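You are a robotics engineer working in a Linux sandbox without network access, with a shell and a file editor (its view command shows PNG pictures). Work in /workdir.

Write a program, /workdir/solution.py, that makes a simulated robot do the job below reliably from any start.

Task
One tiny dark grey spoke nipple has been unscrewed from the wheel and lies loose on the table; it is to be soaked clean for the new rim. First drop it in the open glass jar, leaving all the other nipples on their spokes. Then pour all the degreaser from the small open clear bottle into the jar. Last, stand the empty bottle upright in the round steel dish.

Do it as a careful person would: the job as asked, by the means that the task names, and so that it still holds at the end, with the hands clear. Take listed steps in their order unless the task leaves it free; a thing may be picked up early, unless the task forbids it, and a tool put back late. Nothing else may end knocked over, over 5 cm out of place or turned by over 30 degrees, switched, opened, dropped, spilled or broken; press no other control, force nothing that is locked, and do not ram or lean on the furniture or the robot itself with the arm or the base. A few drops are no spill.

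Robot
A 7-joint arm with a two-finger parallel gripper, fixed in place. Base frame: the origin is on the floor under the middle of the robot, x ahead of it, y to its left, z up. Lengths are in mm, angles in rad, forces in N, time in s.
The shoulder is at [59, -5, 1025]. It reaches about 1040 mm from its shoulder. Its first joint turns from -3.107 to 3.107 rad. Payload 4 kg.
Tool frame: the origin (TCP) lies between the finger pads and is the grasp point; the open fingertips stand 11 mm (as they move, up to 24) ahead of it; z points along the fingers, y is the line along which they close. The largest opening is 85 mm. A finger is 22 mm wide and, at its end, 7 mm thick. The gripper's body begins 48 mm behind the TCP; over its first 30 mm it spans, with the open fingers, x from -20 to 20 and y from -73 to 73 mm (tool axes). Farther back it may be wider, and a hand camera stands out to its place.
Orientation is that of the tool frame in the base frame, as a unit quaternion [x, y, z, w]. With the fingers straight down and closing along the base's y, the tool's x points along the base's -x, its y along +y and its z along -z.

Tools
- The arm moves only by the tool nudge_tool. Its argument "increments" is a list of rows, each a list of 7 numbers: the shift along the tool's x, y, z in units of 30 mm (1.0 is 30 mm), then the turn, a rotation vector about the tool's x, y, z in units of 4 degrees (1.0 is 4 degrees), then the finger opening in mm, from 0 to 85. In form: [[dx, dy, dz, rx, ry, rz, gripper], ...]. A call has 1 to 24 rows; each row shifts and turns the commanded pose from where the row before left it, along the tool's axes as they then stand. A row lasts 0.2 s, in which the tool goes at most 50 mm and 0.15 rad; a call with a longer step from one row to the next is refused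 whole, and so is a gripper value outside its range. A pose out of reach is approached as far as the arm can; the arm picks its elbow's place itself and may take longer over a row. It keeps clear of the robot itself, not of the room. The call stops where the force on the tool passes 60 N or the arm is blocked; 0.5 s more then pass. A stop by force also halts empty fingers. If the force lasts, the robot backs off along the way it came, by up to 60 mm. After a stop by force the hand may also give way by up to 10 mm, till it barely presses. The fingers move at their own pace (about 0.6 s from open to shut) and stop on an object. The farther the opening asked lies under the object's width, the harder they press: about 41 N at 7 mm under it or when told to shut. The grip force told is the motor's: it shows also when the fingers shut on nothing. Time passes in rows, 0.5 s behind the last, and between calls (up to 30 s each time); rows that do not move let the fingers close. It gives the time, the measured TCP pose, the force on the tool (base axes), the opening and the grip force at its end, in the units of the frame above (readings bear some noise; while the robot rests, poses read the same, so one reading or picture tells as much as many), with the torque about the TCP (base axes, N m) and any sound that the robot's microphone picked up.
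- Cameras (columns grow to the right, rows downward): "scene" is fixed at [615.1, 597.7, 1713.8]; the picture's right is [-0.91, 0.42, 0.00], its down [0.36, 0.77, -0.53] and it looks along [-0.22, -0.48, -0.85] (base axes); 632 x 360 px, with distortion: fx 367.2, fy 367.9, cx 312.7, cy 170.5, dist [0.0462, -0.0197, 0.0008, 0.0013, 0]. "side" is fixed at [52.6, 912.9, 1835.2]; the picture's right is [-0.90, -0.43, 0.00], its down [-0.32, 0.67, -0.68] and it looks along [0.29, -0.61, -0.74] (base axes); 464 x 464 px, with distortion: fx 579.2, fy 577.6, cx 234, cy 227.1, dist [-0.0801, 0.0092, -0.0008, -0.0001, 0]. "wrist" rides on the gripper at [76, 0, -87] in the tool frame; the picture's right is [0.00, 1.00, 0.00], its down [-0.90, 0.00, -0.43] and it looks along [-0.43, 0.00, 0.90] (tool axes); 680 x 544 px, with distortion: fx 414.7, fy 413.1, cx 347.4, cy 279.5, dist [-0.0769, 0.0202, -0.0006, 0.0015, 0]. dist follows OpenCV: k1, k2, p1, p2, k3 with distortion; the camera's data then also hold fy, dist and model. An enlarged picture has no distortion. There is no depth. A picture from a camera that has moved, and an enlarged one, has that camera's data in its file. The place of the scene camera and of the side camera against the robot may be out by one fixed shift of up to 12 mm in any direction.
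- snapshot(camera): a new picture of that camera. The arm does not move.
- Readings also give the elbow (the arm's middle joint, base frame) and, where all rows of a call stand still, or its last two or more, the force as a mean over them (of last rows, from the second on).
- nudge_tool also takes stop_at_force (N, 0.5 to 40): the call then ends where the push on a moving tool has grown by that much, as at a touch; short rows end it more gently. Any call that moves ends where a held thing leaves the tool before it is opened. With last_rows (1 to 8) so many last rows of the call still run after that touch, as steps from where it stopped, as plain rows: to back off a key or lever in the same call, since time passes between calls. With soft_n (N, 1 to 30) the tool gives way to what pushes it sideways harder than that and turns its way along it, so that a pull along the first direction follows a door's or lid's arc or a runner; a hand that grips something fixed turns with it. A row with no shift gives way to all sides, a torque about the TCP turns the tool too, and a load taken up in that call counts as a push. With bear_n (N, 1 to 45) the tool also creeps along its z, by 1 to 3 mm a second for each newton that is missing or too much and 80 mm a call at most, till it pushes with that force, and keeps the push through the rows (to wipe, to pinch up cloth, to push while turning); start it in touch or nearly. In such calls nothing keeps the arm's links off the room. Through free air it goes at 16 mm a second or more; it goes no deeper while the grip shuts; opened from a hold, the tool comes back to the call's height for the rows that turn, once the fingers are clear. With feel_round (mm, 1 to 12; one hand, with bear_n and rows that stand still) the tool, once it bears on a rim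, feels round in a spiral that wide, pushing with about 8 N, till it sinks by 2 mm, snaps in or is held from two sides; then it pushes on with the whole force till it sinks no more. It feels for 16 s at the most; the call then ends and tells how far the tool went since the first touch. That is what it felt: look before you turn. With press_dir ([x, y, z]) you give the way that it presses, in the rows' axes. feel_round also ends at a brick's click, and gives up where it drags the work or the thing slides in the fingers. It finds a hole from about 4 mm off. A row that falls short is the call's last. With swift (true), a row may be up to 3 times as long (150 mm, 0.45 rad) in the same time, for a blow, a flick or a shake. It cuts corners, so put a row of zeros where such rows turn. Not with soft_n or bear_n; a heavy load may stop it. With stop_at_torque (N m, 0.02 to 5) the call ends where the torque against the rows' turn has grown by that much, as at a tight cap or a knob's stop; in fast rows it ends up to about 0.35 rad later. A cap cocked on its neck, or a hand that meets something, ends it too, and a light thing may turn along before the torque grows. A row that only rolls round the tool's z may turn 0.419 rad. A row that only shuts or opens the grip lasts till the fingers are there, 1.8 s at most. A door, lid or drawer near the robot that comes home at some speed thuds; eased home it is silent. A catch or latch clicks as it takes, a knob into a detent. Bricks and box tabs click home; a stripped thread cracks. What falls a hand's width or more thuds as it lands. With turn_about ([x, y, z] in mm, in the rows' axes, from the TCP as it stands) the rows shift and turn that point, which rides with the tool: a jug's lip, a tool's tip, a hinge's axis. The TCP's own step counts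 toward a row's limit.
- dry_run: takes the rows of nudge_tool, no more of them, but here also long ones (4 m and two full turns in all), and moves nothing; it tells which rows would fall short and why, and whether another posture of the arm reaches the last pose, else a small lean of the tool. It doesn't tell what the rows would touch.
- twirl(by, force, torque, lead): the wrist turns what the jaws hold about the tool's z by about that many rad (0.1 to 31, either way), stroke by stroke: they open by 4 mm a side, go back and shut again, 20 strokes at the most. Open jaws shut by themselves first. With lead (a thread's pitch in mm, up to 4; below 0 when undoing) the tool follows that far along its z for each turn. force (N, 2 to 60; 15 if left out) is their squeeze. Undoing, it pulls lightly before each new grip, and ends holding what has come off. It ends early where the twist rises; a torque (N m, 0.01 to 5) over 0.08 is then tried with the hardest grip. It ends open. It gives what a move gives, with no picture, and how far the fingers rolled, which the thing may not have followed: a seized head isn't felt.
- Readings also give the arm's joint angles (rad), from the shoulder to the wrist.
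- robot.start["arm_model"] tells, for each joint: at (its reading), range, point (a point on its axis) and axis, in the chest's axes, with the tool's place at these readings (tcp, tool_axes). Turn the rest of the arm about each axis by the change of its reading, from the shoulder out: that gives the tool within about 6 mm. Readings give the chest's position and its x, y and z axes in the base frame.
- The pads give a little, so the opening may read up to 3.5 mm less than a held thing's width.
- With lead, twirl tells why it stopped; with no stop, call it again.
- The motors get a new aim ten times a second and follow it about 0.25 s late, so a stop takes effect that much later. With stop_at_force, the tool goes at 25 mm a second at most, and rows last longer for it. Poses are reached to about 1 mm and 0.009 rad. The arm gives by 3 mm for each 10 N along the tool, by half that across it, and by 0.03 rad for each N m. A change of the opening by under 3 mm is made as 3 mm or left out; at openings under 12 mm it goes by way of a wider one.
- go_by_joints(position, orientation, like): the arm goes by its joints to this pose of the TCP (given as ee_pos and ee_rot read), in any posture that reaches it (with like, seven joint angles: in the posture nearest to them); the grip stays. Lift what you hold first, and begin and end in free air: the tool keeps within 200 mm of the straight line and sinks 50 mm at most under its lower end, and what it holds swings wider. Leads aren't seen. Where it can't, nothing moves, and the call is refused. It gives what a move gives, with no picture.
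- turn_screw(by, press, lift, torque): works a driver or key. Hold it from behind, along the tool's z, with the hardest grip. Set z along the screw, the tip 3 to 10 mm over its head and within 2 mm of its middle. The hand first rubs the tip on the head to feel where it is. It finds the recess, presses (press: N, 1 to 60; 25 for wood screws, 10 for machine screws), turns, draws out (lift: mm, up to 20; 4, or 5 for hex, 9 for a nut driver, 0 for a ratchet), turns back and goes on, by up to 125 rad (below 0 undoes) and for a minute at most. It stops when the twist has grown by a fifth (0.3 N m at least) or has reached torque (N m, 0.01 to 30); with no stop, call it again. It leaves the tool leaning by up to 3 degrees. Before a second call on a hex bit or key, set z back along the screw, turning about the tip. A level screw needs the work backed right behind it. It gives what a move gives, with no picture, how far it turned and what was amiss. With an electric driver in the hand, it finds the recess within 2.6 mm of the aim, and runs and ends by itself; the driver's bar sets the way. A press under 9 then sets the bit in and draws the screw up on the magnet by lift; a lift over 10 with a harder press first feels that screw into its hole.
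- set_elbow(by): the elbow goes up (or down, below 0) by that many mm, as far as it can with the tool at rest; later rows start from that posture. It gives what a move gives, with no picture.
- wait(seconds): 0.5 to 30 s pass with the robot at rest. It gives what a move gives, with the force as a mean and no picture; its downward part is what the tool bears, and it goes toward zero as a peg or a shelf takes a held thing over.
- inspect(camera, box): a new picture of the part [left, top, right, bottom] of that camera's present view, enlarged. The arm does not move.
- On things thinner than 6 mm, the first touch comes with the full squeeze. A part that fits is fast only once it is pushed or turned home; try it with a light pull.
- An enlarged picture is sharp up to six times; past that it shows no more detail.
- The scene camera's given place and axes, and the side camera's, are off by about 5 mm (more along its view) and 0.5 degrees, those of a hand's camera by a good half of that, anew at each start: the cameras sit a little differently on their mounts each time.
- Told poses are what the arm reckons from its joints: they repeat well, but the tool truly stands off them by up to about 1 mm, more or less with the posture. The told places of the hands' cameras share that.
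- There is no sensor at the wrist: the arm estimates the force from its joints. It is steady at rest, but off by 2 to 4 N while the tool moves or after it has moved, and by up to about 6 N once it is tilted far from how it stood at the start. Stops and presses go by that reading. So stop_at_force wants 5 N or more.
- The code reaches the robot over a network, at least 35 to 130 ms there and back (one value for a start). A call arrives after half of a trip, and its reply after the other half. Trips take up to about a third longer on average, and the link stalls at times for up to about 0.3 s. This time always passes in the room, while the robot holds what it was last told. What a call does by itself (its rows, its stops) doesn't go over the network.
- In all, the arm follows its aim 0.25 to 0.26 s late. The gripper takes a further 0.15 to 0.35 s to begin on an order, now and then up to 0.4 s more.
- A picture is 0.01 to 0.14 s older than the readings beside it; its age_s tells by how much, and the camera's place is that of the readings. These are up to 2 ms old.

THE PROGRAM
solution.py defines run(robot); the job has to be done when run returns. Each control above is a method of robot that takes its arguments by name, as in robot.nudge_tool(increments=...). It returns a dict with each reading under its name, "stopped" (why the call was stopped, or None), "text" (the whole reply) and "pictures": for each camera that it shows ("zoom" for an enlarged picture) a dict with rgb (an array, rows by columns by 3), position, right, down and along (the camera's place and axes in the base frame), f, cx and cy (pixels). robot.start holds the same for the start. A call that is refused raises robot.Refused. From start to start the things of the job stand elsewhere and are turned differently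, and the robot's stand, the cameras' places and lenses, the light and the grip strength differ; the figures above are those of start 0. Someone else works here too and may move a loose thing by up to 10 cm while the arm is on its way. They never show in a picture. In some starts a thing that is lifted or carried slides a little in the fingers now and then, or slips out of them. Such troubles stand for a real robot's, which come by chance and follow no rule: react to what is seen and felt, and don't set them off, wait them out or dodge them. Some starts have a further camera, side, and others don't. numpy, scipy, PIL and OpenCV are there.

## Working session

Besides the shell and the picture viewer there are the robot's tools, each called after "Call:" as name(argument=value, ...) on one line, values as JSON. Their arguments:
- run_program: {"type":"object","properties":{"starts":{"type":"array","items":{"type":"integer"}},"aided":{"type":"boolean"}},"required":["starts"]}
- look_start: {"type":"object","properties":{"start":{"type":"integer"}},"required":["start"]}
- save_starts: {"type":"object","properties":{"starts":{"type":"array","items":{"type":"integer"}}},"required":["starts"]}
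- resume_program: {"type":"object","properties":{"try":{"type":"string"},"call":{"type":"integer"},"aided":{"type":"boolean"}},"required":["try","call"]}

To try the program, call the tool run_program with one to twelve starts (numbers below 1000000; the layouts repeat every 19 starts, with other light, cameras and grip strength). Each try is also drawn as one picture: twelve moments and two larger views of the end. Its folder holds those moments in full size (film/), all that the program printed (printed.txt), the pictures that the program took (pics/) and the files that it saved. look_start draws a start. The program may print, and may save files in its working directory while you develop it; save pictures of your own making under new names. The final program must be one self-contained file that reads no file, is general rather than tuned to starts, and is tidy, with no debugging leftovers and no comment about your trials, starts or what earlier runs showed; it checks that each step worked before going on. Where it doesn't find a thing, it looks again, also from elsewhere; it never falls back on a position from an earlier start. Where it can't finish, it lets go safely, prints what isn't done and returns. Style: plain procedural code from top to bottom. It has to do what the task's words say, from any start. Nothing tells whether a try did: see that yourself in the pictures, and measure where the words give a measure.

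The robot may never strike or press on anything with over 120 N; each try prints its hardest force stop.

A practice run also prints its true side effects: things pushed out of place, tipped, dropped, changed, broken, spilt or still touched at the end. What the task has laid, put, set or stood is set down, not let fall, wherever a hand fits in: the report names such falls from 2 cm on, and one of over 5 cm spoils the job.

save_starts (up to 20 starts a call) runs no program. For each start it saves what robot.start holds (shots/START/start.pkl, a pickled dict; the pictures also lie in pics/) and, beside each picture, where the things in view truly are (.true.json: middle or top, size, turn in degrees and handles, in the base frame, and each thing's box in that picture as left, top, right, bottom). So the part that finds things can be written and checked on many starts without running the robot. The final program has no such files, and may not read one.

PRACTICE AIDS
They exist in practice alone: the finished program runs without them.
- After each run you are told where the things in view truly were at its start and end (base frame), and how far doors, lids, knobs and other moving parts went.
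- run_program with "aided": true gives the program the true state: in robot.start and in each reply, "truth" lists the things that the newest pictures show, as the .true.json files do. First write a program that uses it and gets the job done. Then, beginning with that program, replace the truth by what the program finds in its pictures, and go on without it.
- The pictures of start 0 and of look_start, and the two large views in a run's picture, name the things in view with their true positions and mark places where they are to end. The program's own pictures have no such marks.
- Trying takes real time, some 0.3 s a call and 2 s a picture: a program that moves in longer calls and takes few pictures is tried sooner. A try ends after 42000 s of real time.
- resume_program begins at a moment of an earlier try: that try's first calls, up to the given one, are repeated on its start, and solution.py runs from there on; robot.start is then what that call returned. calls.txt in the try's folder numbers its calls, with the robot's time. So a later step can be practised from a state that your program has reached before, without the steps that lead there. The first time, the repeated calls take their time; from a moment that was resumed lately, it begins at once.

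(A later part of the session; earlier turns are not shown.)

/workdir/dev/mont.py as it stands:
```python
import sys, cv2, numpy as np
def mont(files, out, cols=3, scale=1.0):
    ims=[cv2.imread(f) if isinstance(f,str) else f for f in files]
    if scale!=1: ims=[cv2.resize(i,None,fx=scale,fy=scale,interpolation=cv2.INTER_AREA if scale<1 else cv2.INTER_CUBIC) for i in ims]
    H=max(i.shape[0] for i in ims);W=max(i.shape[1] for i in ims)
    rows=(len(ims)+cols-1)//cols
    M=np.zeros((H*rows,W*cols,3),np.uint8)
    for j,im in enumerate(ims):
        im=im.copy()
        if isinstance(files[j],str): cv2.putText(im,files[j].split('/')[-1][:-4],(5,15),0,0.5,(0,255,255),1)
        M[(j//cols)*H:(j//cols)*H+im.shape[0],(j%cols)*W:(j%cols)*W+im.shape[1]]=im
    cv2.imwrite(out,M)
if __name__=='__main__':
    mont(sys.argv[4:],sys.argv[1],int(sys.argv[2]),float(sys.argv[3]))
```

```bash
cd /workdir/runs/003_start1/pics; ls *.png | tr '\n' ' '; python3 ../../../dev/mont.py /tmp/a.png 3 0.9 $(ls *_zoom.png) $(ls *_wrist.png | sed -n '3,4p;10,11p')
```

```text
000_scene.png 000_side.png 000_wrist.png 005_wrist.png 008_wrist.png 010_wrist.png 012_wrist.png 015_wrist.png 016_zoom.png 018_wrist.png 019_zoom.png 022_wrist.png 023_zoom.png 027_wrist.png 028_zoom.png 030_wrist.png 032_wrist.png 033_scene.png 034_side.png 035_zoom.png 044_wrist.png 045_zoom.png 049_wrist.png 051_wrist.png 053_wrist.png 056_wrist.png 058_wrist.png 
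```

View /tmp/a.png

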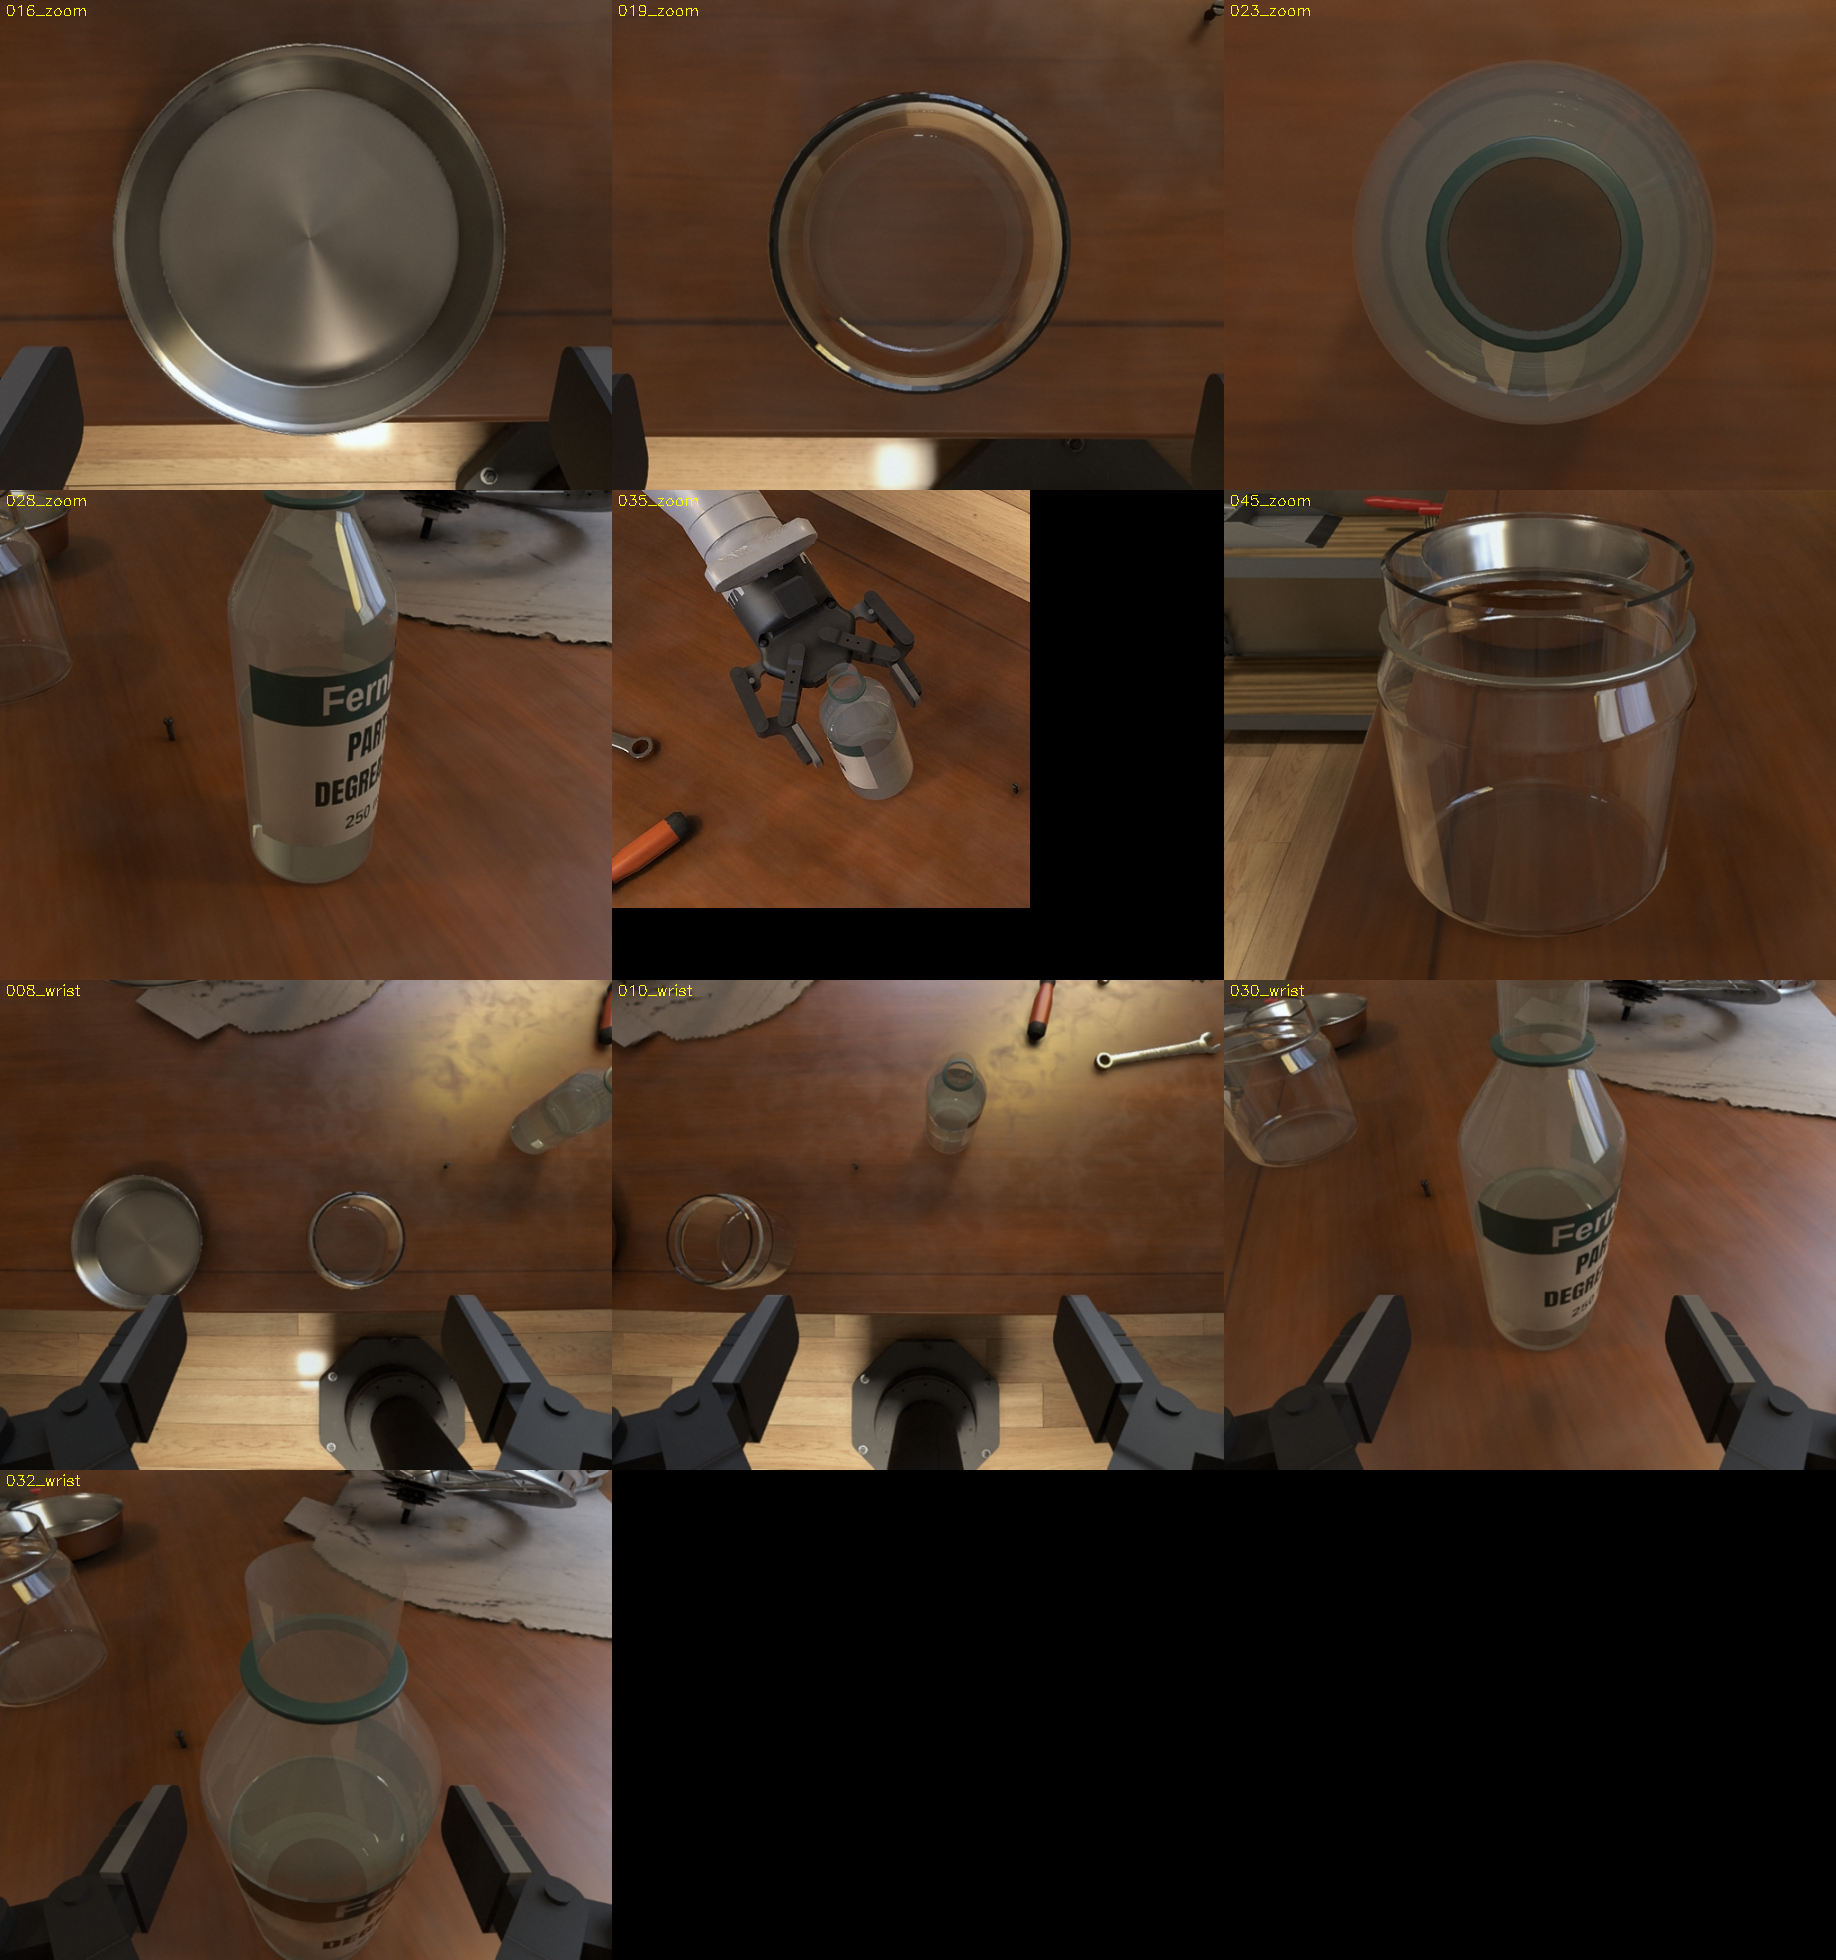

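```bash
cd /workdir; cat > dev/util.py <<'E'
import json, numpy as np, cv2, sys
sys.path.insert(0,'/workdir/dev')
from mont import mont
def load(f):
    f=f.replace('.png','')
    d=json.load(open(f+'.json'))
    for k in ('position','right','down','along','dist'):
        if k in d: d[k]=np.array(d[k],float)
    d['rgb']=cv2.imread(f+'.png')[:,:,::-1].copy()
    return d
def proj(pic,P):
    d=np.asarray(P,float)-pic['position']
    z=d@pic['along']; x=d@pic['right']/z; y=d@pic['down']/z
    if 'dist' in pic:
        k1,k2,p1,p2,k3=pic['dist']; r2=x*x+y*y; g=1+k1*r2+k2*r2*r2
        x,y=x*g+2*p1*x*y+p2*(r2+2*x*x), y*g+p1*(r2+2*y*y)+2*p2*x*y
    return np.stack([pic['cx']+pic['f']*x, pic['cy']+pic.get('fy',pic['f'])*y],-1)
def circ(c,r,z,n=72):
    a=np.linspace(0,2*np.pi,n,endpoint=False)
    return np.stack([c[0]+r*np.cos(a),c[1]+r*np.sin(a),z+0*a],-1)
def dots(im,uv,col=(0,255,0),s=1,r=1):
    for u,v in uv.reshape(-1,2):
        if abs(u)<5000 and abs(v)<5000: cv2.circle(im,(int(round((u+.5)*s-.5)),int(round((v+.5)*s-.5))),r,col,-1)
E
cat > dev/fit1.py <<'E'
from util import *
from scipy.optimize import least_squares
from scipy.spatial.transform import Rotation as Rot
from scipy import ndimage as ni
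D='/workdir/runs/003_start1/pics/'
jar=np.array([484,206.]);bot=np.array([625,-29.]);dish=np.array([484,446.])
def fixed(pic,e):
    C=np.column_stack([pic['right'],pic['down'],pic['along']]); q=dict(pic)
    q['position']=pic['position']+C@e[:3]; C=C@Rot.from_rotvec(e[3:]/1000).as_matrix()
    q['right'],q['down'],q['along']=C.T; return q
# radial profiles in top views
for f,c,z in (('016_zoom',dish,792),('019_zoom',jar,853),('023_zoom',bot,890)):
    p=load(D+f); g=p['rgb'].astype(np.float32)
    best=None
    rs=np.arange(5,80,0.25) if c is dish else np.arange(5,55,.25) if c is jar else np.arange(5,30,.1)
    def prof(cc):
        uv=proj(p,np.array([circ(cc,r,z) for r in rs])).astype(np.float32)
        return cv2.remap(g,uv[...,0],uv[...,1],cv2.INTER_LINEAR)
    from scipy.optimize import minimize
    cands=[(c+[a,b]) for a in np.arange(-6,6,.5) for b in np.arange(-6,6,.5)]
    sc=lambda cc:-np.sum(np.diff(np.median(prof(cc),1),axis=0)**2)
    cc=minimize(sc,min(cands,key=sc),method='Nelder-Mead').x
    m=np.median(prof(cc),1); d=np.linalg.norm(np.gradient(m,axis=0),axis=1)
    print(f,cc-c,p['position'],[(round(rs[i],2),round(float(d[i]),1),m[i-3].astype(int).tolist(),m[min(i+3,len(m)-1)].astype(int).tolist()) for i in range(3,len(d)-1) if d[i]>d[i-1] and d[i]>=d[i+1] and d[i]>2])
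ims=[]
e=np.array([0,-3.,0,0,0,0])
for f,rings in (('030_wrist',[(bot,17,888),(bot,13,908),(bot,29,855),(bot,29,750),(bot,29,825)]),('032_wrist',[(bot,17,888),(bot,13,908),(bot,29,855),(bot,29,825)]),('045_zoom',[(jar,44,853),(jar,47,835),(jar,50,820),(jar,50,750)])):
    p=fixed(load(D+f),e); im=(255*(p['rgb'][:,:,::-1]/255.)**.7).astype(np.uint8).copy()
    for c,r,z in rings: dots(im,proj(p,circ(c,r,z)))
    ims.append(im)
mont(ims,'/tmp/a.png',3)
E
cd dev; python3 fit1.py
```

```text
016_zoom [0.75274478 0.09845057] [ 489.2  444.2 1048. ] [(np.float64(57.0), 13.1, [82, 74, 64], [54, 47, 38]), (np.float64(58.0), 2.3, [57, 50, 42], [57, 51, 41]), (np.float64(70.25), 17.6, [60, 52, 42], [91, 81, 66]), (np.float64(73.25), 15.8, [88, 77, 61], [94, 86, 74]), (np.float64(74.0), 26.2, [78, 69, 56], [71, 57, 44]), (np.float64(74.75), 34.7, [94, 86, 74], [65, 41, 30]), (np.float64(75.5), 2.3, [71, 57, 44], [66, 41, 28])]
019_zoom [ 0.81130808 -0.07162784] [ 485.4  206.9 1080. ] [(np.float64(33.5), 3.4, [78, 54, 36], [77, 52, 33]), (np.float64(34.0), 4.7, [77, 53, 37], [77, 50, 32]), (np.float64(38.0), 14.9, [77, 53, 34], [102, 80, 59]), (np.float64(39.0), 10.3, [102, 76, 53], [112, 90, 68]), (np.float64(39.5), 2.0, [102, 80, 59], [109, 91, 69]), (np.float64(41.0), 51.2, [109, 91, 69], [25, 23, 20]), (np.float64(42.25), 7.7, [28, 23, 17], [30, 25, 21]), (np.float64(42.75), 8.2, [29, 26, 22], [54, 38, 28]), (np.float64(43.5), 17.8, [36, 33, 29], [75, 48, 31])]
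023_zoom [ 1.9953246  -0.99075464] [ 626.   -30.5 1108.9] [(np.float64(12.0), 10.7, [57, 44, 33], [55, 59, 50]), (np.float64(13.6), 2.9, [55, 58, 50], [61, 63, 57]), (np.float64(14.7), 14.2, [64, 63, 57], [55, 58, 48]), (np.float64(15.0), 21.7, [51, 55, 49], [81, 74, 61]), (np.float64(21.9), 2.5, [79, 67, 57], [84, 72, 61]), (np.float64(24.9), 2.1, [86, 64, 50], [88, 60, 41])]
```

View /tmp/a.png

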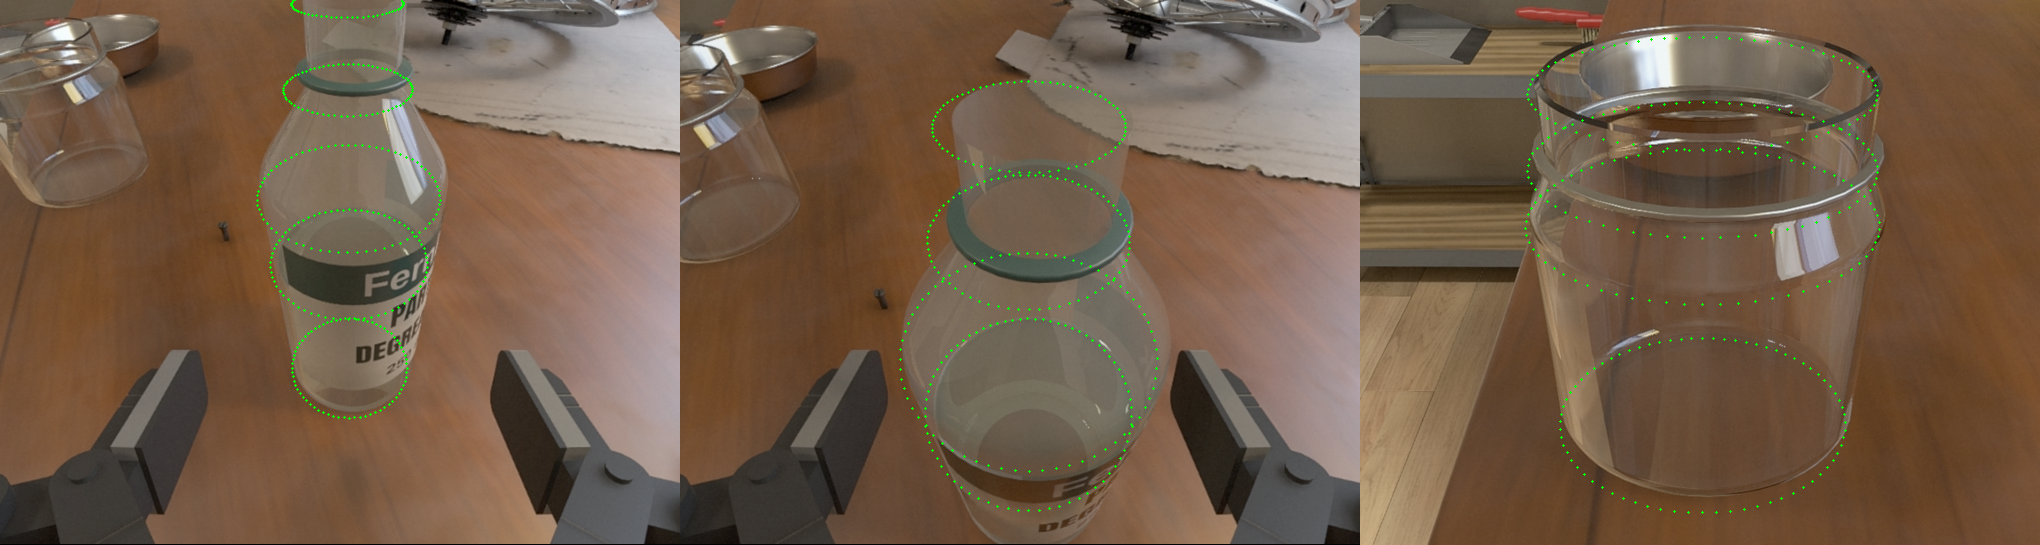

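```bash
cd /workdir; cat > dev/fit2.py <<'E'
from util import *
from scipy.optimize import least_squares
from scipy.spatial.transform import Rotation as Rot
np.set_printoptions(suppress=True,precision=2,linewidth=150)
D='/workdir/runs/003_start1/pics/'
def fixed(pic,e):
    C=np.column_stack([pic['right'],pic['down'],pic['along']]); q=dict(pic)
    q['position']=pic['position']+C@e[:3]; C=C@Rot.from_rotvec(e[3:]/1000).as_matrix()
    q['right'],q['down'],q['along']=C.T; return q
P={f:load(D+f) for f in ['005_wrist','008_wrist','010_wrist','012_wrist','016_zoom','019_zoom','023_zoom','027_wrist','030_wrist','032_wrist','045_zoom','044_wrist','022_wrist','018_wrist']}
C={'jar':np.array([484,206.]),'bot':np.array([625,-29.]),'dish':np.array([484,446.])}
obs=[('jar',f) for f in ['008_wrist','010_wrist','019_zoom','045_zoom']]+[('bot',f) for f in ['010_wrist','012_wrist','023_zoom','027_wrist','030_wrist','032_wrist']]+[('dish',f) for f in ['005_wrist','008_wrist','016_zoom']]
x=np.r_[np.array([-1,-3,0,0,0,0.]),42.3,852.5,15,890.5,74.7,791.5,np.zeros(6)]
def ring(x,o,n=90):
    i=['jar','bot','dish'].index(o); return circ(C[o]+x[12+2*i:14+2*i],x[6+2*i],x[7+2*i],n)
for it,w in enumerate((12,8,5,4,3)):
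    M=[]
    for o,f in obs:
        p=fixed(P[f],x[:6]); uv=proj(p,ring(x,o)); t=np.roll(uv,-1,0)-np.roll(uv,1,0); n=np.c_[t[:,1],-t[:,0]]; n/=np.linalg.norm(n,axis=1)[:,None]
        if np.mean(np.sum(n*(uv-uv.mean(0)),1))<0:n=-n
        s=np.arange(-w,w+.01,.25); q=(uv[:,None]+n[:,None]*s[None,:,None]).astype(np.float32)
        g=cv2.GaussianBlur(p['rgb'].astype(np.float32),(0,0),1); v=cv2.remap(g,q[...,0],q[...,1],cv2.INTER_LINEAR)
        ch=(v[...,0]-v[...,1])/(v[...,0]+v[...,1]+1)
        if o=='jar': k=np.argmin(v[...,0],1)
        else: k=np.argmax(np.gradient(ch,axis=1),1)
        M.append((q[np.arange(len(k)),k],n))
    def res(x):
        r=[np.sum((proj(fixed(P[f],x[:6]),ring(x,o))-m)*n,1)*.3 for (o,f),(m,n) in zip(obs,M)]
        return np.concatenate(r+[x[:3]/2.5,x[3:6]/4.4,x[12:]/.2])
    r=least_squares(res,x,loss='cauchy',f_scale=.4); x=r.x; print(x,np.median(abs(r.fun)))
e=x[:6]; np.save('/tmp/e1.npy',e)
ims=[]
bot=C['bot'];jar=C['jar']
for f,rings in (('030_wrist',[(bot,x[8],x[9]),(bot,12,908),(bot,29,858),(bot,27,750),(bot,29,825)]),('032_wrist',[(bot,x[8],x[9]),(bot,12,908),(bot,29,858),(bot,29,825)]),('045_zoom',[(jar,x[6],x[7]),(jar,47,833),(jar,49,820),(jar,48,750)])):
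    p=fixed(P[f],e); im=(255*(p['rgb'][:,:,::-1]/255.)**.7).astype(np.uint8).copy()
    for c,r,z in rings: dots(im,proj(p,circ(c,r,z)))
    ims.append(im)
ims+= [(255*(cv2.imread(D+f)/255.)**.6).astype(np.uint8) for f in ('051_wrist.png','053_wrist.png','058_wrist.png')]
mont(ims,'/tmp/a.png',3)
E
cd dev; python3 fit2.py
```

```text
[ -0.97  -3.09   0.63 -10.99   3.97  -4.57  42.19 852.24  14.68 890.92  75.57 789.13   0.6    0.03   0.82  -0.58   0.81  -0.02] 0.2876725891741738
[ -0.73  -2.61   1.12  -9.93   3.15  -4.86  42.28 851.89  14.89 890.55  75.67 788.52   0.49   0.02   1.1   -0.6    0.7    0.  ] 0.19666360263216218
[ -0.75  -2.59   1.03  -9.87   3.26  -4.82  42.27 851.93  14.9  890.51  75.68 788.61   0.51   0.02   1.09  -0.6    0.7    0.  ] 0.19325404703891164
[ -0.73  -2.61   1.    -9.87   3.16  -4.74  42.27 851.95  14.9  890.53  75.65 788.71   0.54   0.03   1.11  -0.6    0.68  -0.  ] 0.1905061121272819
[ -0.68  -2.63   1.06  -9.79   3.04  -4.78  42.25 851.96  14.9  890.62  75.61 788.85   0.59   0.02   1.15  -0.63   0.74  -0.  ] 0.19294321850327711
```

View /tmp/a.png

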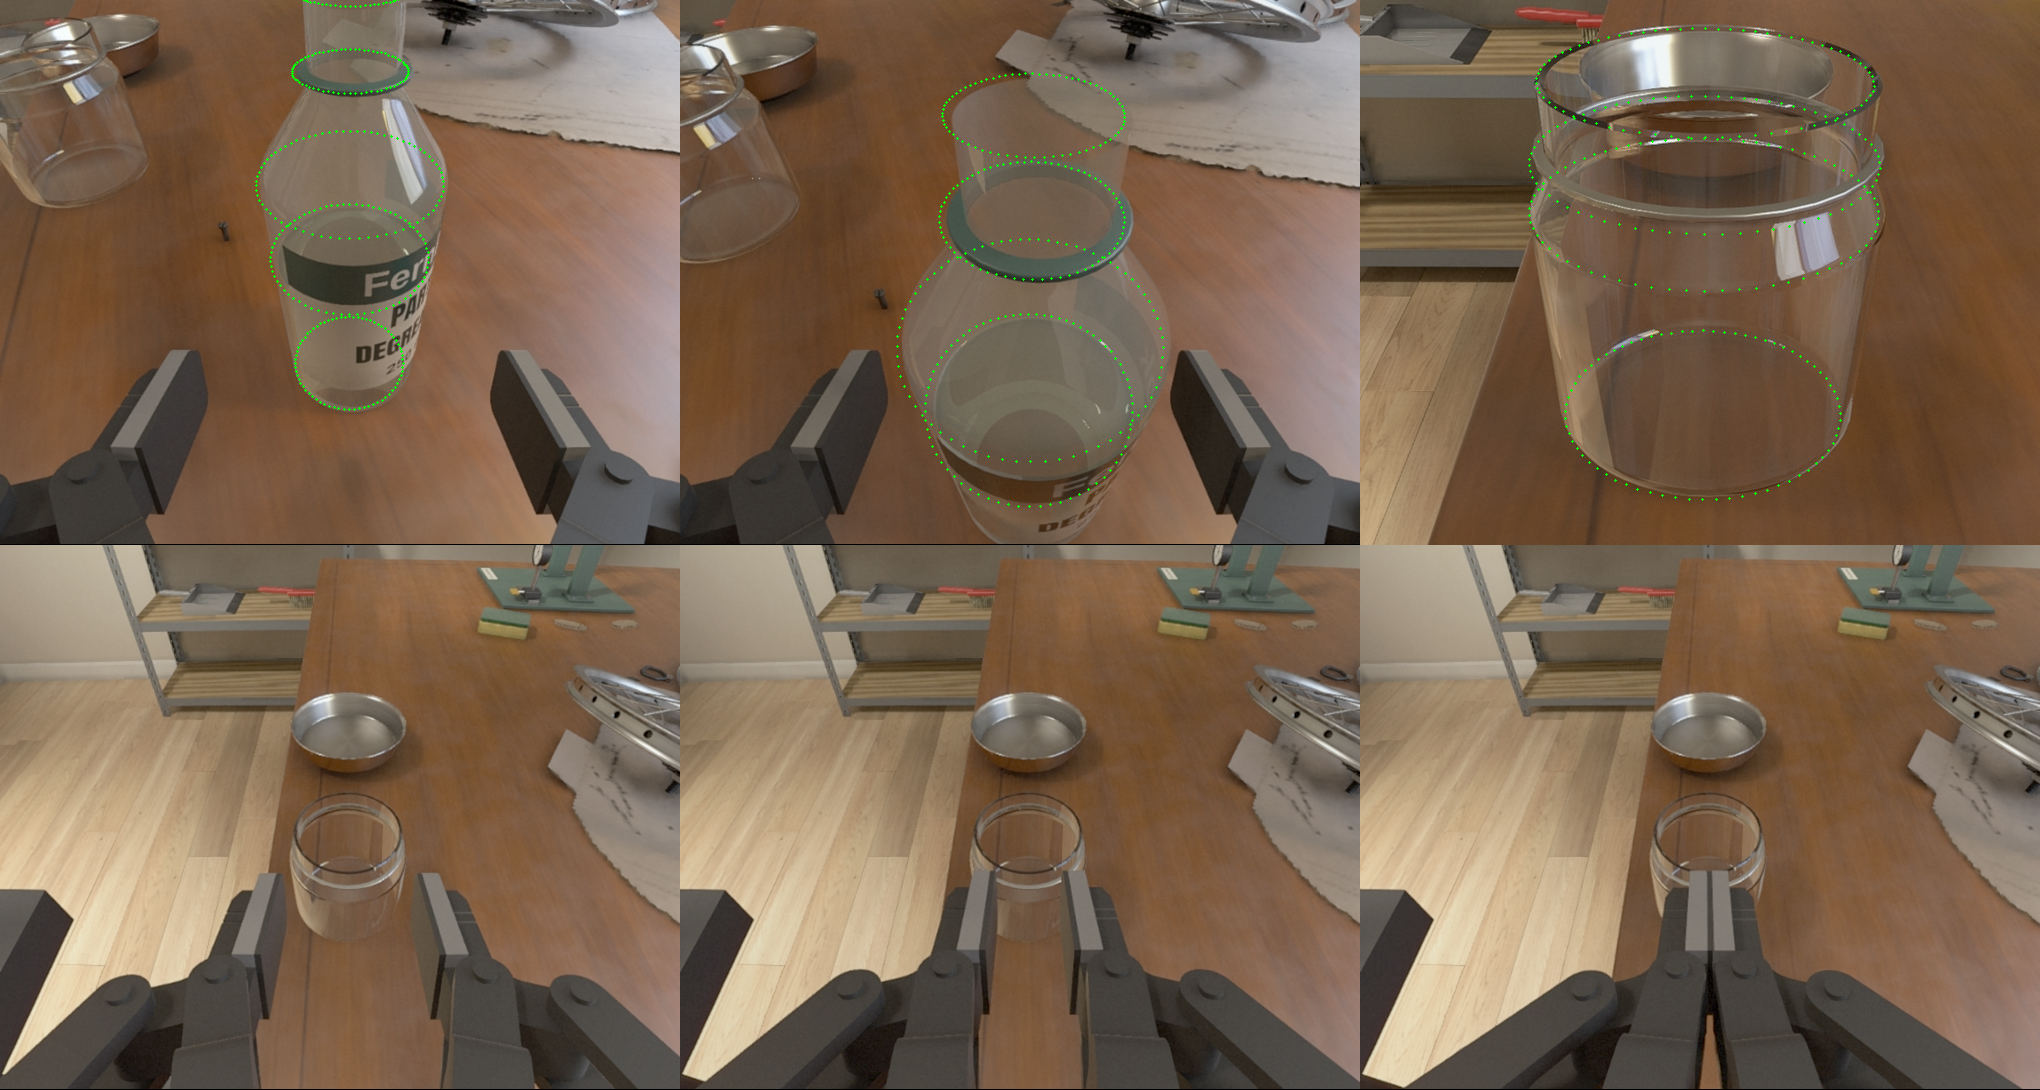

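```bash
cd /workdir; df -h . | tail -1
cat > dev/motion.py <<'E'
import numpy as np, cv2, pickle
from scipy.spatial.transform import Rotation as Rot
TABLE = 750.
UP = np.array([0., 0., 1.])
CAM_AT = np.array([76., 0., -86.])
CAM_LEAN = 25.5
SHOULDER = np.array([60., 0., 1025.])

def ahead(heading):
    return np.array([np.cos(np.radians(heading)), np.sin(np.radians(heading)), 0.])
def axes(heading, pitch):
    c, s = np.cos(np.radians(pitch)), np.sin(np.radians(pitch))
    x, z = ahead(heading)*s + UP*c, ahead(heading)*c - UP*s
    return np.column_stack([x, np.cross(z, x), z])
def bearing(p):
    return np.degrees(np.arctan2(p[1]-SHOULDER[1], p[0]-SHOULDER[0]))
def tool(S):
    return np.array(S['now']['ee_pos'], float), Rot.from_quat(S['now']['ee_rot']).as_matrix()
def here(S):
    p, R = tool(S)
    h = np.degrees(np.arctan2(R[0, 1], -R[1, 1]))
    h += 360*round((S['heading']-h)/360)
    return np.array([*p, h, np.degrees(np.arctan2(-R[2, 2], R[:, 2]@ahead(h)))])
def rows_through(S, poses, grip):
    p, R = tool(S); rows = []
    for q in poses:
        R1 = axes(q[3], q[4])
        rows.append([*(R.T@(q[:3]-p)/30), *(np.degrees(Rot.from_matrix(R.T@R1).as_rotvec())/4), grip])
        p, R = q[:3], R1
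    return [[float(v) for v in r] for r in rows]
def follow(S, poses, **kw):
    for i in range(0, len(poses), 24):
        part = poses[i:i+24]
        S['now'] = S['robot'].nudge_tool(increments=rows_through(S, part, S['grip']), **kw)
        S['heading'] = part[-1][3]
        r = S['now']
        print('  mv', np.round(part[-1], 1).tolist(), 'err', (here(S)-part[-1]).round(1).tolist(), r['stopped'], r['time_s'], 'q', np.round(r['joint angles'], 2).tolist(), 'w', r['width'], 'F', r['ft_force'], [l for l in r['text'].split('\n') if l.split(':')[0] not in ('time_s','ee_pos','ee_rot','ft_force','moment','width','gripper_force','joint angles','elbow','chest position','chest axes') and not l.startswith('joints allow')])
        if r['stopped']: return False
    return True
def move(S, *stops, speed=200., **kw):
    way = np.array([here(S), *stops], float)
    d = np.diff(way, axis=0)
    cost = np.maximum(np.linalg.norm(d[:, :3], axis=1)/(speed*.2), np.linalg.norm(d[:, 3:], axis=1)/(speed*.03))+1e-6
    at = np.r_[0, np.cumsum(cost)]
    n = int(np.ceil(at[-1]))+2
    v = np.minimum(1, np.minimum(np.arange(1, n+1), np.arange(n, 0, -1))/3)
    s = np.cumsum(v)/v.sum()*at[-1]
    return follow(S, np.column_stack([np.interp(s, at, way[:, k]) for k in range(5)]), **kw)
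def grip(S, w):
    S['grip'] = w
    S['now'] = r = S['robot'].nudge_tool(increments=[[0, 0, 0, 0, 0, 0, w]])
    print('  grip', w, r['width'], r['gripper_force'], r['stopped'], r['time_s'])
def eye_pose(eye, heading, down=90.):
    pitch = down-CAM_LEAN
    return np.array([*(np.array(eye, float)-axes(heading, pitch)@CAM_AT), heading, pitch])
def hand_points(w):
    pts = []
    for z, xr, yr in ((22, 11, w/2+9), (0, 11, w/2+12), (-20, 18, w/2+28), (-35, 20, 66), (-48, 20, 73), (-62, 20, 73), (-78, 20, 73)):
        pts += [(x, y, z) for x in (-xr, xr) for y in np.linspace(-yr, yr, 9) if z < -30 or abs(y) >= w/2]
    a = np.arange(12)*np.pi/6
    for z in range(-80, -360, -20):
        r = 40 if z > -140 else 50
        pts += [(r*np.cos(t), r*np.sin(t), z) for t in a]
    pts += [(x, y, z) for x in (55, 75, 97) for y in (-20, 0, 20) for z in (-74, -95, -120)]
    pts += [(78, y, z) for y in (-48, -24, 0, 24, 48) for z in (-135, -175)]
    return np.array(pts, float)
SHAPES = {'jar': [(50, 103)], 'bottle': [(29, 125), (16, 158)], 'dish': [(76, 42)]}
def gap(points, places):
    best = 1e3
    for name, c in places.items():
        for r, h in SHAPES.get(name, []):
            side, over = np.hypot(*(points[:, :2]-c[:2]).T)-r, points[:, 2]-TABLE-h
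            best = min(best, np.min(np.where((side > 0) & (over > 0), np.hypot(side, over), np.maximum(side, over))))
    return best
def hand_gap(q, w, places):
    return gap(q[:3]+hand_points(w)@axes(q[3], q[4]).T, places)
def strain(q):
    z = axes(q[3], q[4])[:, 2]
    w = q[:3]-309*z-SHOULDER; d = np.linalg.norm(w); u = w/d
    v = UP-u*u[2]; v /= np.linalg.norm(v)
    a = np.clip((d*d+421**2-314**2)/(2*d), -421, 421)
    fore = w-u*a-v*np.sqrt(421**2-a*a)
    bend = np.degrees(np.arccos(np.clip(fore@z/np.linalg.norm(fore), -1, 1)))
    return max((d-620)/105, (400-d)/120, (bend-90)/24, (35-bend)/30, 0)
E
cat > dev/aided.py <<'E'
NAMES = {'glass jar': 'jar', 'bottle of degreaser': 'bottle', 'nipple dish': 'dish', 'spoke nipple': 'nipple'}
def note(S, r, tag):
    tr = {}
    for t in r.get('truth', []):
        c = np.array(t.get('centre', t.get('top')))
        if t['name'] in NAMES and not (t['name'] == 'spoke nipple' and c[0] > 720 and c[2] > 790):
            tr[NAMES[t['name']]] = t
            n = NAMES[t['name']]
            if n in S['at'] and np.linalg.norm(S['at'][n][:2]-c[:2]) > 3 and c[2] < 835 and n != S.get('held'): print('MOVED', n, S['at'][n], c, tag)
            S['at'][n] = np.array([c[0], c[1], TABLE])
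    S['log'].append((tag, {k: S['now'][k] for k in ('ee_pos', 'ee_rot', 'width', 'time_s')}, tr))
    pickle.dump(S['log'], open('log.pkl', 'wb'))
    return tr
def snap(S, tag):
    r = S['robot'].snapshot(camera='wrist'); S['pic'] = r['pictures']['wrist']
    return note(S, r, tag)
def zoom(S, P, size, tag):
    pic = S['pic']; d = np.array(P)-pic['position']; z = d@pic['along']
    c = np.array([pic['cx']+pic['f']*(d@pic['right'])/z, pic['cy']+pic['f']*(d@pic['down'])/z]); h = max(46, size/2*pic['f']/z)
    r = S['robot'].inspect(camera='wrist', box=[int(max(0, c[0]-h*1.25)), int(max(0, c[1]-h)), int(min(680, c[0]+h*1.25)), int(min(544, c[1]+h))])
    return note(S, r, tag)
GRIP_PITCH, GRIP_HEIGHT = 22., 80.
def pour_pose(jar, heading, tilt, foot, axis):
    R = axes(heading, GRIP_PITCH+tilt); f = ahead(heading)
    a = R@axis; under = np.cross(R[:, 1], a); under *= np.sign(under@(f-UP))
    lip = R@foot+a*158+under*12
    out = np.array([a*(h-158)+under*(r-12) for h, r in zip(np.arange(0, 159, 2.), np.interp(np.arange(0, 159, 2.), [0, 108, 137, 138, 143, 144, 158], [29, 29, 13, 15, 15, 12, 12]))])
    back = np.interp(tilt, [90, 130], [12, 4])
    s = out@f-back
    near = (s < -28) & (s > -64)
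    rise = max(8, 12-out[near, 2].min()) if near.any() else 8
    if tilt < 45: rise = max(rise, 12-out[:, 2].min())
    return np.array([*(jar+UP*(103+rise)-f*back-lip), heading, GRIP_PITCH+tilt])
def run(robot):
    S = dict(robot=robot, now=robot.start, heading=0, grip=85, at={}, log=[])
    note(S, robot.start, 'start'); at = S['at']
    views = [eye_pose([460, y, 1200], h, 84) for y, h in ((-250, -10), (0, 0), (250, 10), (500, 20))]
    if S['now']['ee_pos'][1] > 125: views = views[::-1]
    q = views[0]
    S['now'] = r = robot.go_by_joints(position=q[:3].tolist(), orientation=Rot.from_matrix(axes(q[3], q[4])).as_quat().tolist(), like=[-np.radians(bearing(q)), 0.2, 0, 1.7, 0, 0.9, 0.])
    print(r['text']); S['heading'] = q[3]
    for q in views:
        move(S, q); snap(S, 'survey')
    if 'nipple' not in at:
        for y in (400, 250, 100):
            for x in (450, 580):
                if 'nipple' not in at: move(S, eye_pose([x, y, 1080], 0, 88)); snap(S, 'search')
    for n, h in (('bottle', 370), ('jar', 340)):
        move(S, eye_pose(at[n]+UP*h-ahead(bearing(at[n]))*30, bearing(at[n]))); snap(S, 'over_'+n)
    # nipple
    for _ in range(3):
        nip = at['nipple'].copy(); az = bearing(nip)
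        hs = az+np.arange(-140, 141, 10.)
        def merit(h):
            q = np.array([*nip[:2], TABLE+28, h, 90])
            return min(hand_gap(q, 24, at), 45)-abs(h-az)*.1
        h = max(hs, key=merit); print('nipple heading', h-az, merit(h))
        S['grip'] = 24
        move(S, [*nip[:2], TABLE+215, h, 90]); snap(S, 'nip_high'); zoom(S, nip+UP*8, 40, 'nip_high_z')
        if np.linalg.norm(at['nipple']-nip) > 3: continue
        move(S, [*nip[:2], TABLE+60, h, 90]); snap(S, 'nip_low'); zoom(S, nip+UP*8, 40, 'nip_low_z')
        if np.linalg.norm(at['nipple']-nip) > 3: move(S, [*nip[:2], TABLE+215, h, 90]); continue
        break
    move(S, [*nip[:2], TABLE+28, h, 90], speed=60, stop_at_force=8); move(S, [*nip[:2], TABLE+28, h, 90]); snap(S, 'nip_at'); zoom(S, nip+UP*8, 40, 'nip_at_z')
    grip(S, 0); S['held'] = 'nipple'
    move(S, [*nip[:2], TABLE+50, h, 90], speed=60); print(snap(S, 'nip_held').get('nipple')); zoom(S, nip+UP*30, 30, 'nip_held_z')
    move(S, [*nip[:2], TABLE+215, h, 90])
    jar = at['jar'].copy()
    move(S, [*jar[:2], TABLE+215, bearing(jar), 90]); snap(S, 'jar_high'); jar = at['jar'].copy()
    move(S, [*jar[:2], TABLE+145, bearing(jar), 90]); snap(S, 'jar_low'); jar = at['jar'].copy()
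    move(S, [*jar[:2], TABLE+103, bearing(jar), 90], speed=100)
    grip(S, 20)
    move(S, [*jar[:2], TABLE+215, bearing(jar), 90], speed=100); S['grip'] = 85
    move(S, eye_pose(jar+UP*330, bearing(jar))); print(snap(S, 'jar_in').get('nipple')); print(zoom(S, jar+UP*5, 110, 'jar_in_z').get('nipple'))
    # bottle
    for _ in range(3):
        bot = at['bottle'].copy(); az = bearing(bot)
        move(S, eye_pose(bot+UP*370-ahead(az)*30, az)); snap(S, 'over_bottle'); bot = at['bottle'].copy()
        others = {k: v for k, v in at.items() if k != 'bottle'}
        def gp(h, back=0, up=0): return np.array([*(bot-ahead(h)*(5+back)+UP*(GRIP_HEIGHT+up)), h, GRIP_PITCH])
        def merit(h):
            way = [gp(h), gp(h, 35, 14), gp(h, 70, 28), gp(h, 70, 150)]
            return min(min(hand_gap(q, 85, others) for q in way), 40)-40*max(strain(q) for q in way)-abs(h-60)*.05
        h = max(np.arange(-90, 91, 5.), key=merit); print('bottle heading', h, merit(h))
        move(S, gp(h, 70, 150)); move(S, gp(h, 70, 28)); snap(S, 'bot_pre')
        if np.linalg.norm(at['bottle']-bot) > 3: move(S, gp(h, 70, 150)); continue
        break
    move(S, gp(h), speed=80); snap(S, 'bot_at')
    grip(S, 45); S['held'] = 'bottle'; print(snap(S, 'bot_grip').get('bottle'))
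    move(S, gp(h, 0, 12), speed=40); print(snap(S, 'bot_lift').get('bottle'))
    R = axes(h, GRIP_PITCH); foot = R.T@(bot-gp(h)[:3]); axis = R.T@UP
    move(S, gp(h, 0, 120), speed=100); print(snap(S, 'bot_up').get('bottle'))
    jar = at['jar'].copy(); az = bearing(jar)
    def pp(t, k): return pour_pose(jar, az+90+k*(t-75), t, foot, axis)
    k = min((0, .2, .4, .6), key=lambda k: max(strain(pp(t, k)) for t in (0, 45, 70, 90, 110, 135))+k*.3); print('k', k, [round(strain(pp(t, k)), 2) for t in (0, 45, 70, 90, 110, 135)])
    move(S, pp(0, k), speed=100); snap(S, 'pour_0')
    move(S, *[pp(t, k) for t in range(5, 46, 5)], speed=100); print(snap(S, 'pour_45').get('bottle')); jar = at['jar'].copy()
    for t0 in range(45, 135, 15):
        follow(S, [pp(t, k) for t in np.linspace(t0, t0+15, 21)[1:]]); tr = snap(S, 'pour_%d' % (t0+15))
    print(tr)
    S['now'] = robot.wait(seconds=3); snap(S, 'pour_end')
    move(S, *[pp(t, k) for t in range(130, 44, -5)], speed=150); snap(S, 'pour_back')
    move(S, *[pp(t, k) for t in range(40, -1, -5)], speed=150); print(snap(S, 'pour_done').get('bottle'))
    dish = at['dish'].copy(); others = {'jar': at['jar']}
    def sp(h, up=0, back=0): return np.array([*(dish+UP*up-ahead(h)*back-axes(h, GRIP_PITCH)@foot), h, GRIP_PITCH])
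    def merit(h):
        way = [sp(h), sp(h, 28, 70), sp(h, 130), sp(h, 150, 70)]
        return min(min(hand_gap(q, 85, others) for q in way), 40)-40*max(strain(q) for q in way)-abs(h-70)*.05
    h = max(np.arange(-60, 131, 5.), key=merit); print('dish heading', h, merit(h))
    q = sp(h, 130); q[4] = 62; q[2] += 30
    move(S, q, speed=150); snap(S, 'dish_high'); dish = at['dish'].copy()
    move(S, sp(h, 130), sp(h, 55), speed=150); snap(S, 'dish_low'); dish = at['dish'].copy()
    move(S, sp(h, 12), speed=100)
    move(S, sp(h, -6), speed=12, stop_at_force=6); print(snap(S, 'dish_set').get('bottle'))
    grip(S, 85)
    move(S, sp(h, 30, 75), speed=80); print(snap(S, 'dish_after'))
    move(S, sp(h, 150, 100))
E
cat dev/motion.py dev/aided.py > solution.py
```

```text
/dev/vda        252G  1.5G   80G   2% /
```

Call:
run_program(starts=[1], aided=true)

```text
start 1: the program crashed; ended at 125 s after 81 calls; force stops 0; side effects: none; picture: runs/004_start1/film.png
truly, at the start (base frame, mm): spoke nipple middle [579.0, 85.0, 757.0], turned -9.0 degrees; glass jar middle [484.0, 206.0, 801.0], turned 78.0 degrees; bottle of degreaser middle [625.0, -29.0, 829.0], turned 34.0 degrees; nipple dish top [484.0, 446.0, 764.0], turned -140.0 degrees; steel parts dish middle [484.0, 446.0, 771.0], turned -140.0 degrees
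truly, at the end (base frame, mm): spoke nipple middle [484.0, 205.0, 761.0], turned -8.0 degrees; glass jar middle [484.0, 206.0, 801.0], turned 78.0 degrees; bottle of degreaser middle [625.0, -29.0, 829.0], turned 34.0 degrees; nipple dish top [484.0, 446.0, 764.0], turned -140.0 degrees; steel parts dish middle [484.0, 446.0, 771.0], turned -140.0 degrees; spoke nipple middle [761.0, 409.0, 863.0], turned 43.0 degrees; spoke nipple middle [771.0, 442.0, 853.0], turned 23.0 degrees; spoke nipple middle [763.0, 340.0, 875.0], turned 37.0 degrees; spoke 2 anticlockwise of the valve hole middle [827.0, 383.0, 862.0], turned to -0.0 degrees (shut 0.0, open 25.0); spoke 3 anticlockwise of the valve hole middle [821.0, 358.0, 842.0], turned to -0.0 degrees (shut 0.0, open 25.0); spoke 4 anticlockwise of the valve hole middle [828.0, 367.0, 867.0], turned to -0.0 degrees (shut 0.0, open 25.0); spoke 1 anticlockwise of the valve hole middle [833.0, 419.0, 825.0], turned to -0.0 degrees (shut 0.0, open 25.0); spoke 5 anticlockwise of the valve hole middle [824.0, 342.0, 842.0], turned to 0.0 degrees (shut 0.0, open 25.0); spoke 27 anticlockwise of the valve hole middle [843.0, 432.0, 822.0], turned to -0.0 degrees (shut 0.0, open 25.0); spoke 28 anticlockwise of the valve hole middle [853.0, 439.0, 846.0], turned to -0.0 degrees (shut 0.0, open 25.0); spoke 26 anticlockwise of the valve hole middle [864.0, 448.0, 838.0], turned to -0.0 degrees (shut 0.0, open 25.0)
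truly, parts that move: spoke 6 anticlockwise of the valve hole turns from 0 (shut) to 25 (open) degrees: -0 at the start, -0 to -0 on the way, -0 at the end; spoke 8 anticlockwise of the valve hole turns from 0 (shut) to 25 (open) degrees: 0 at the start, 0 to 0 on the way, 0 at the end; spoke 7 anticlockwise of the valve hole turns from 0 (shut) to 25 (open) degrees: 0 at the start, 0 to 0 on the way, 0 at the end; spoke 5 anticlockwise of the valve hole turns from 0 (shut) to 25 (open) degrees: 0 at the start, 0 to 0 on the way, 0 at the end; spoke 9 anticlockwise of the valve hole turns from 0 (shut) to 25 (open) degrees: 0 at the start, 0 to 0 on the way, 0 at the end; spoke 3 anticlockwise of the valve hole turns from 0 (shut) to 25 (open) degrees: -0 at the start, -0 to -0 on the way, -0 at the end; spoke 4 anticlockwise of the valve hole turns from 0 (shut) to 25 (open) degrees: -0 at the start, -0 to -0 on the way, -0 at the end; spoke 2 anticlockwise of the valve hole turns from 0 (shut) to 25 (open) degrees: -0 at the start, -0 to -0 on the way, -0 at the end
size': [94.0, 94.0], 'yaw': -140.0}}
  mv [511.0, 131.6, 897.5, 109.9, 67.0] err [0.7, -0.5, 0.3, -0.3, 0.3] None 103.9 q [-2.56, -0.82, -2.1, 1.58, -0.98, 1.51, 2.59] w 45.2 F [-0.4, 1.0, -0.1] []
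  mv [489.5, 177.5, 945.0, 100.9, 22.0] err [0.2, -0.0, -0.1, 0.1, -0.1] None 107.2 q [-2.96, -0.95, -2.39, 1.66, -1.28, 1.97, 2.76] w 45.2 F [-0.1, -0.6, -0.8] []
{'name': 'bottle of degreaser', 'centre': [625.0, -29.0, 829.0], 'size': [58.0, 58.0, 158.0], 'yaw': 34.0, 'tilt': 0, 'foot_top_z': [750.0, 908.0]}
dish heading 5.0 36.75
  mv [479.5, 434.4, 988.1, 9.0, 60.3] err [-0.3, -0.2, -0.5, -0.2, -0.0] None 113.0 q [-1.49, -0.96, -1.64, 1.47, -0.93, 1.06, -0.05] w 45.2 F [0.0, -0.8, -1.6] []
  mv [479.0, 445.6, 990.0, 5.0, 62.0] err [-0.5, -0.2, 0.6, 0.1, -0.1] None 113.9 q [-1.52, -0.99, -1.63, 1.38, -0.91, 1.14, -0.17] w 45.2 F [0.1, 1.1, -0.7] []
  mv [479.0, 445.6, 885.0, 5.0, 22.0] err [-0.2, 0.5, -0.5, 0.0, 0.2] None 118.8 q [-1.39, -2.19, -0.76, 1.86, -1.85, 1.24, -0.24] w 45.2 F [0.7, 0.5, -1.4] []
  mv [479.0, 445.6, 842.0, 5.0, 22.0] err [-0.5, 0.3, 37.6, 0.2, 0.4] None 119.8 q [-1.39, -2.2, -0.77, 1.86, -1.85, 1.24, -0.25] w 45.2 F [0.7, -0.7, -1.2] ["out of reach, approached as far as the arm can: row 2 (row 2: the arm would meet the robot's body; short by 9.0 mm and 0.0 rad)"]
  mv [479.0, 445.6, 826.3, 5.0, 22.0] err [-0.6, 0.8, 52.0, 0.1, 0.3] None 125.1 q [-1.38, -2.2, -0.78, 1.86, -1.84, 1.23, -0.25] w 45.2 F [0.4, 0.0, -1.3] []
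Traceback (most recent call last):
  File "solution.py", line 198, in run
    move(S, sp(h, -6), speed=12, stop_at_force=6); print(snap(S, 'dish_set').get('bottle'))
    ~~~~^^^^^^^^^^^^^^^^^^^^^^^^^^^^^^^^^^^^^^^^^
  File "solution.py", line 48, in move
    return follow(S, np.column_stack([np.interp(s, at, way[:, k]) for k in range(5)]), **kw)
  File "solution.py", line 34, in follow
    S['now'] = S['robot'].nudge_tool(increments=rows_through(S, part, S['grip']), **kw)
               ~~~~~~~~~~~~~~~~~~~~~^^^^^^^^^^^^^^^^^^^^^^^^^^^^^^^^^^^^^^^^^^^^^^^^^^^
Refused: row 1 steps farther than a row can; nothing moved
```

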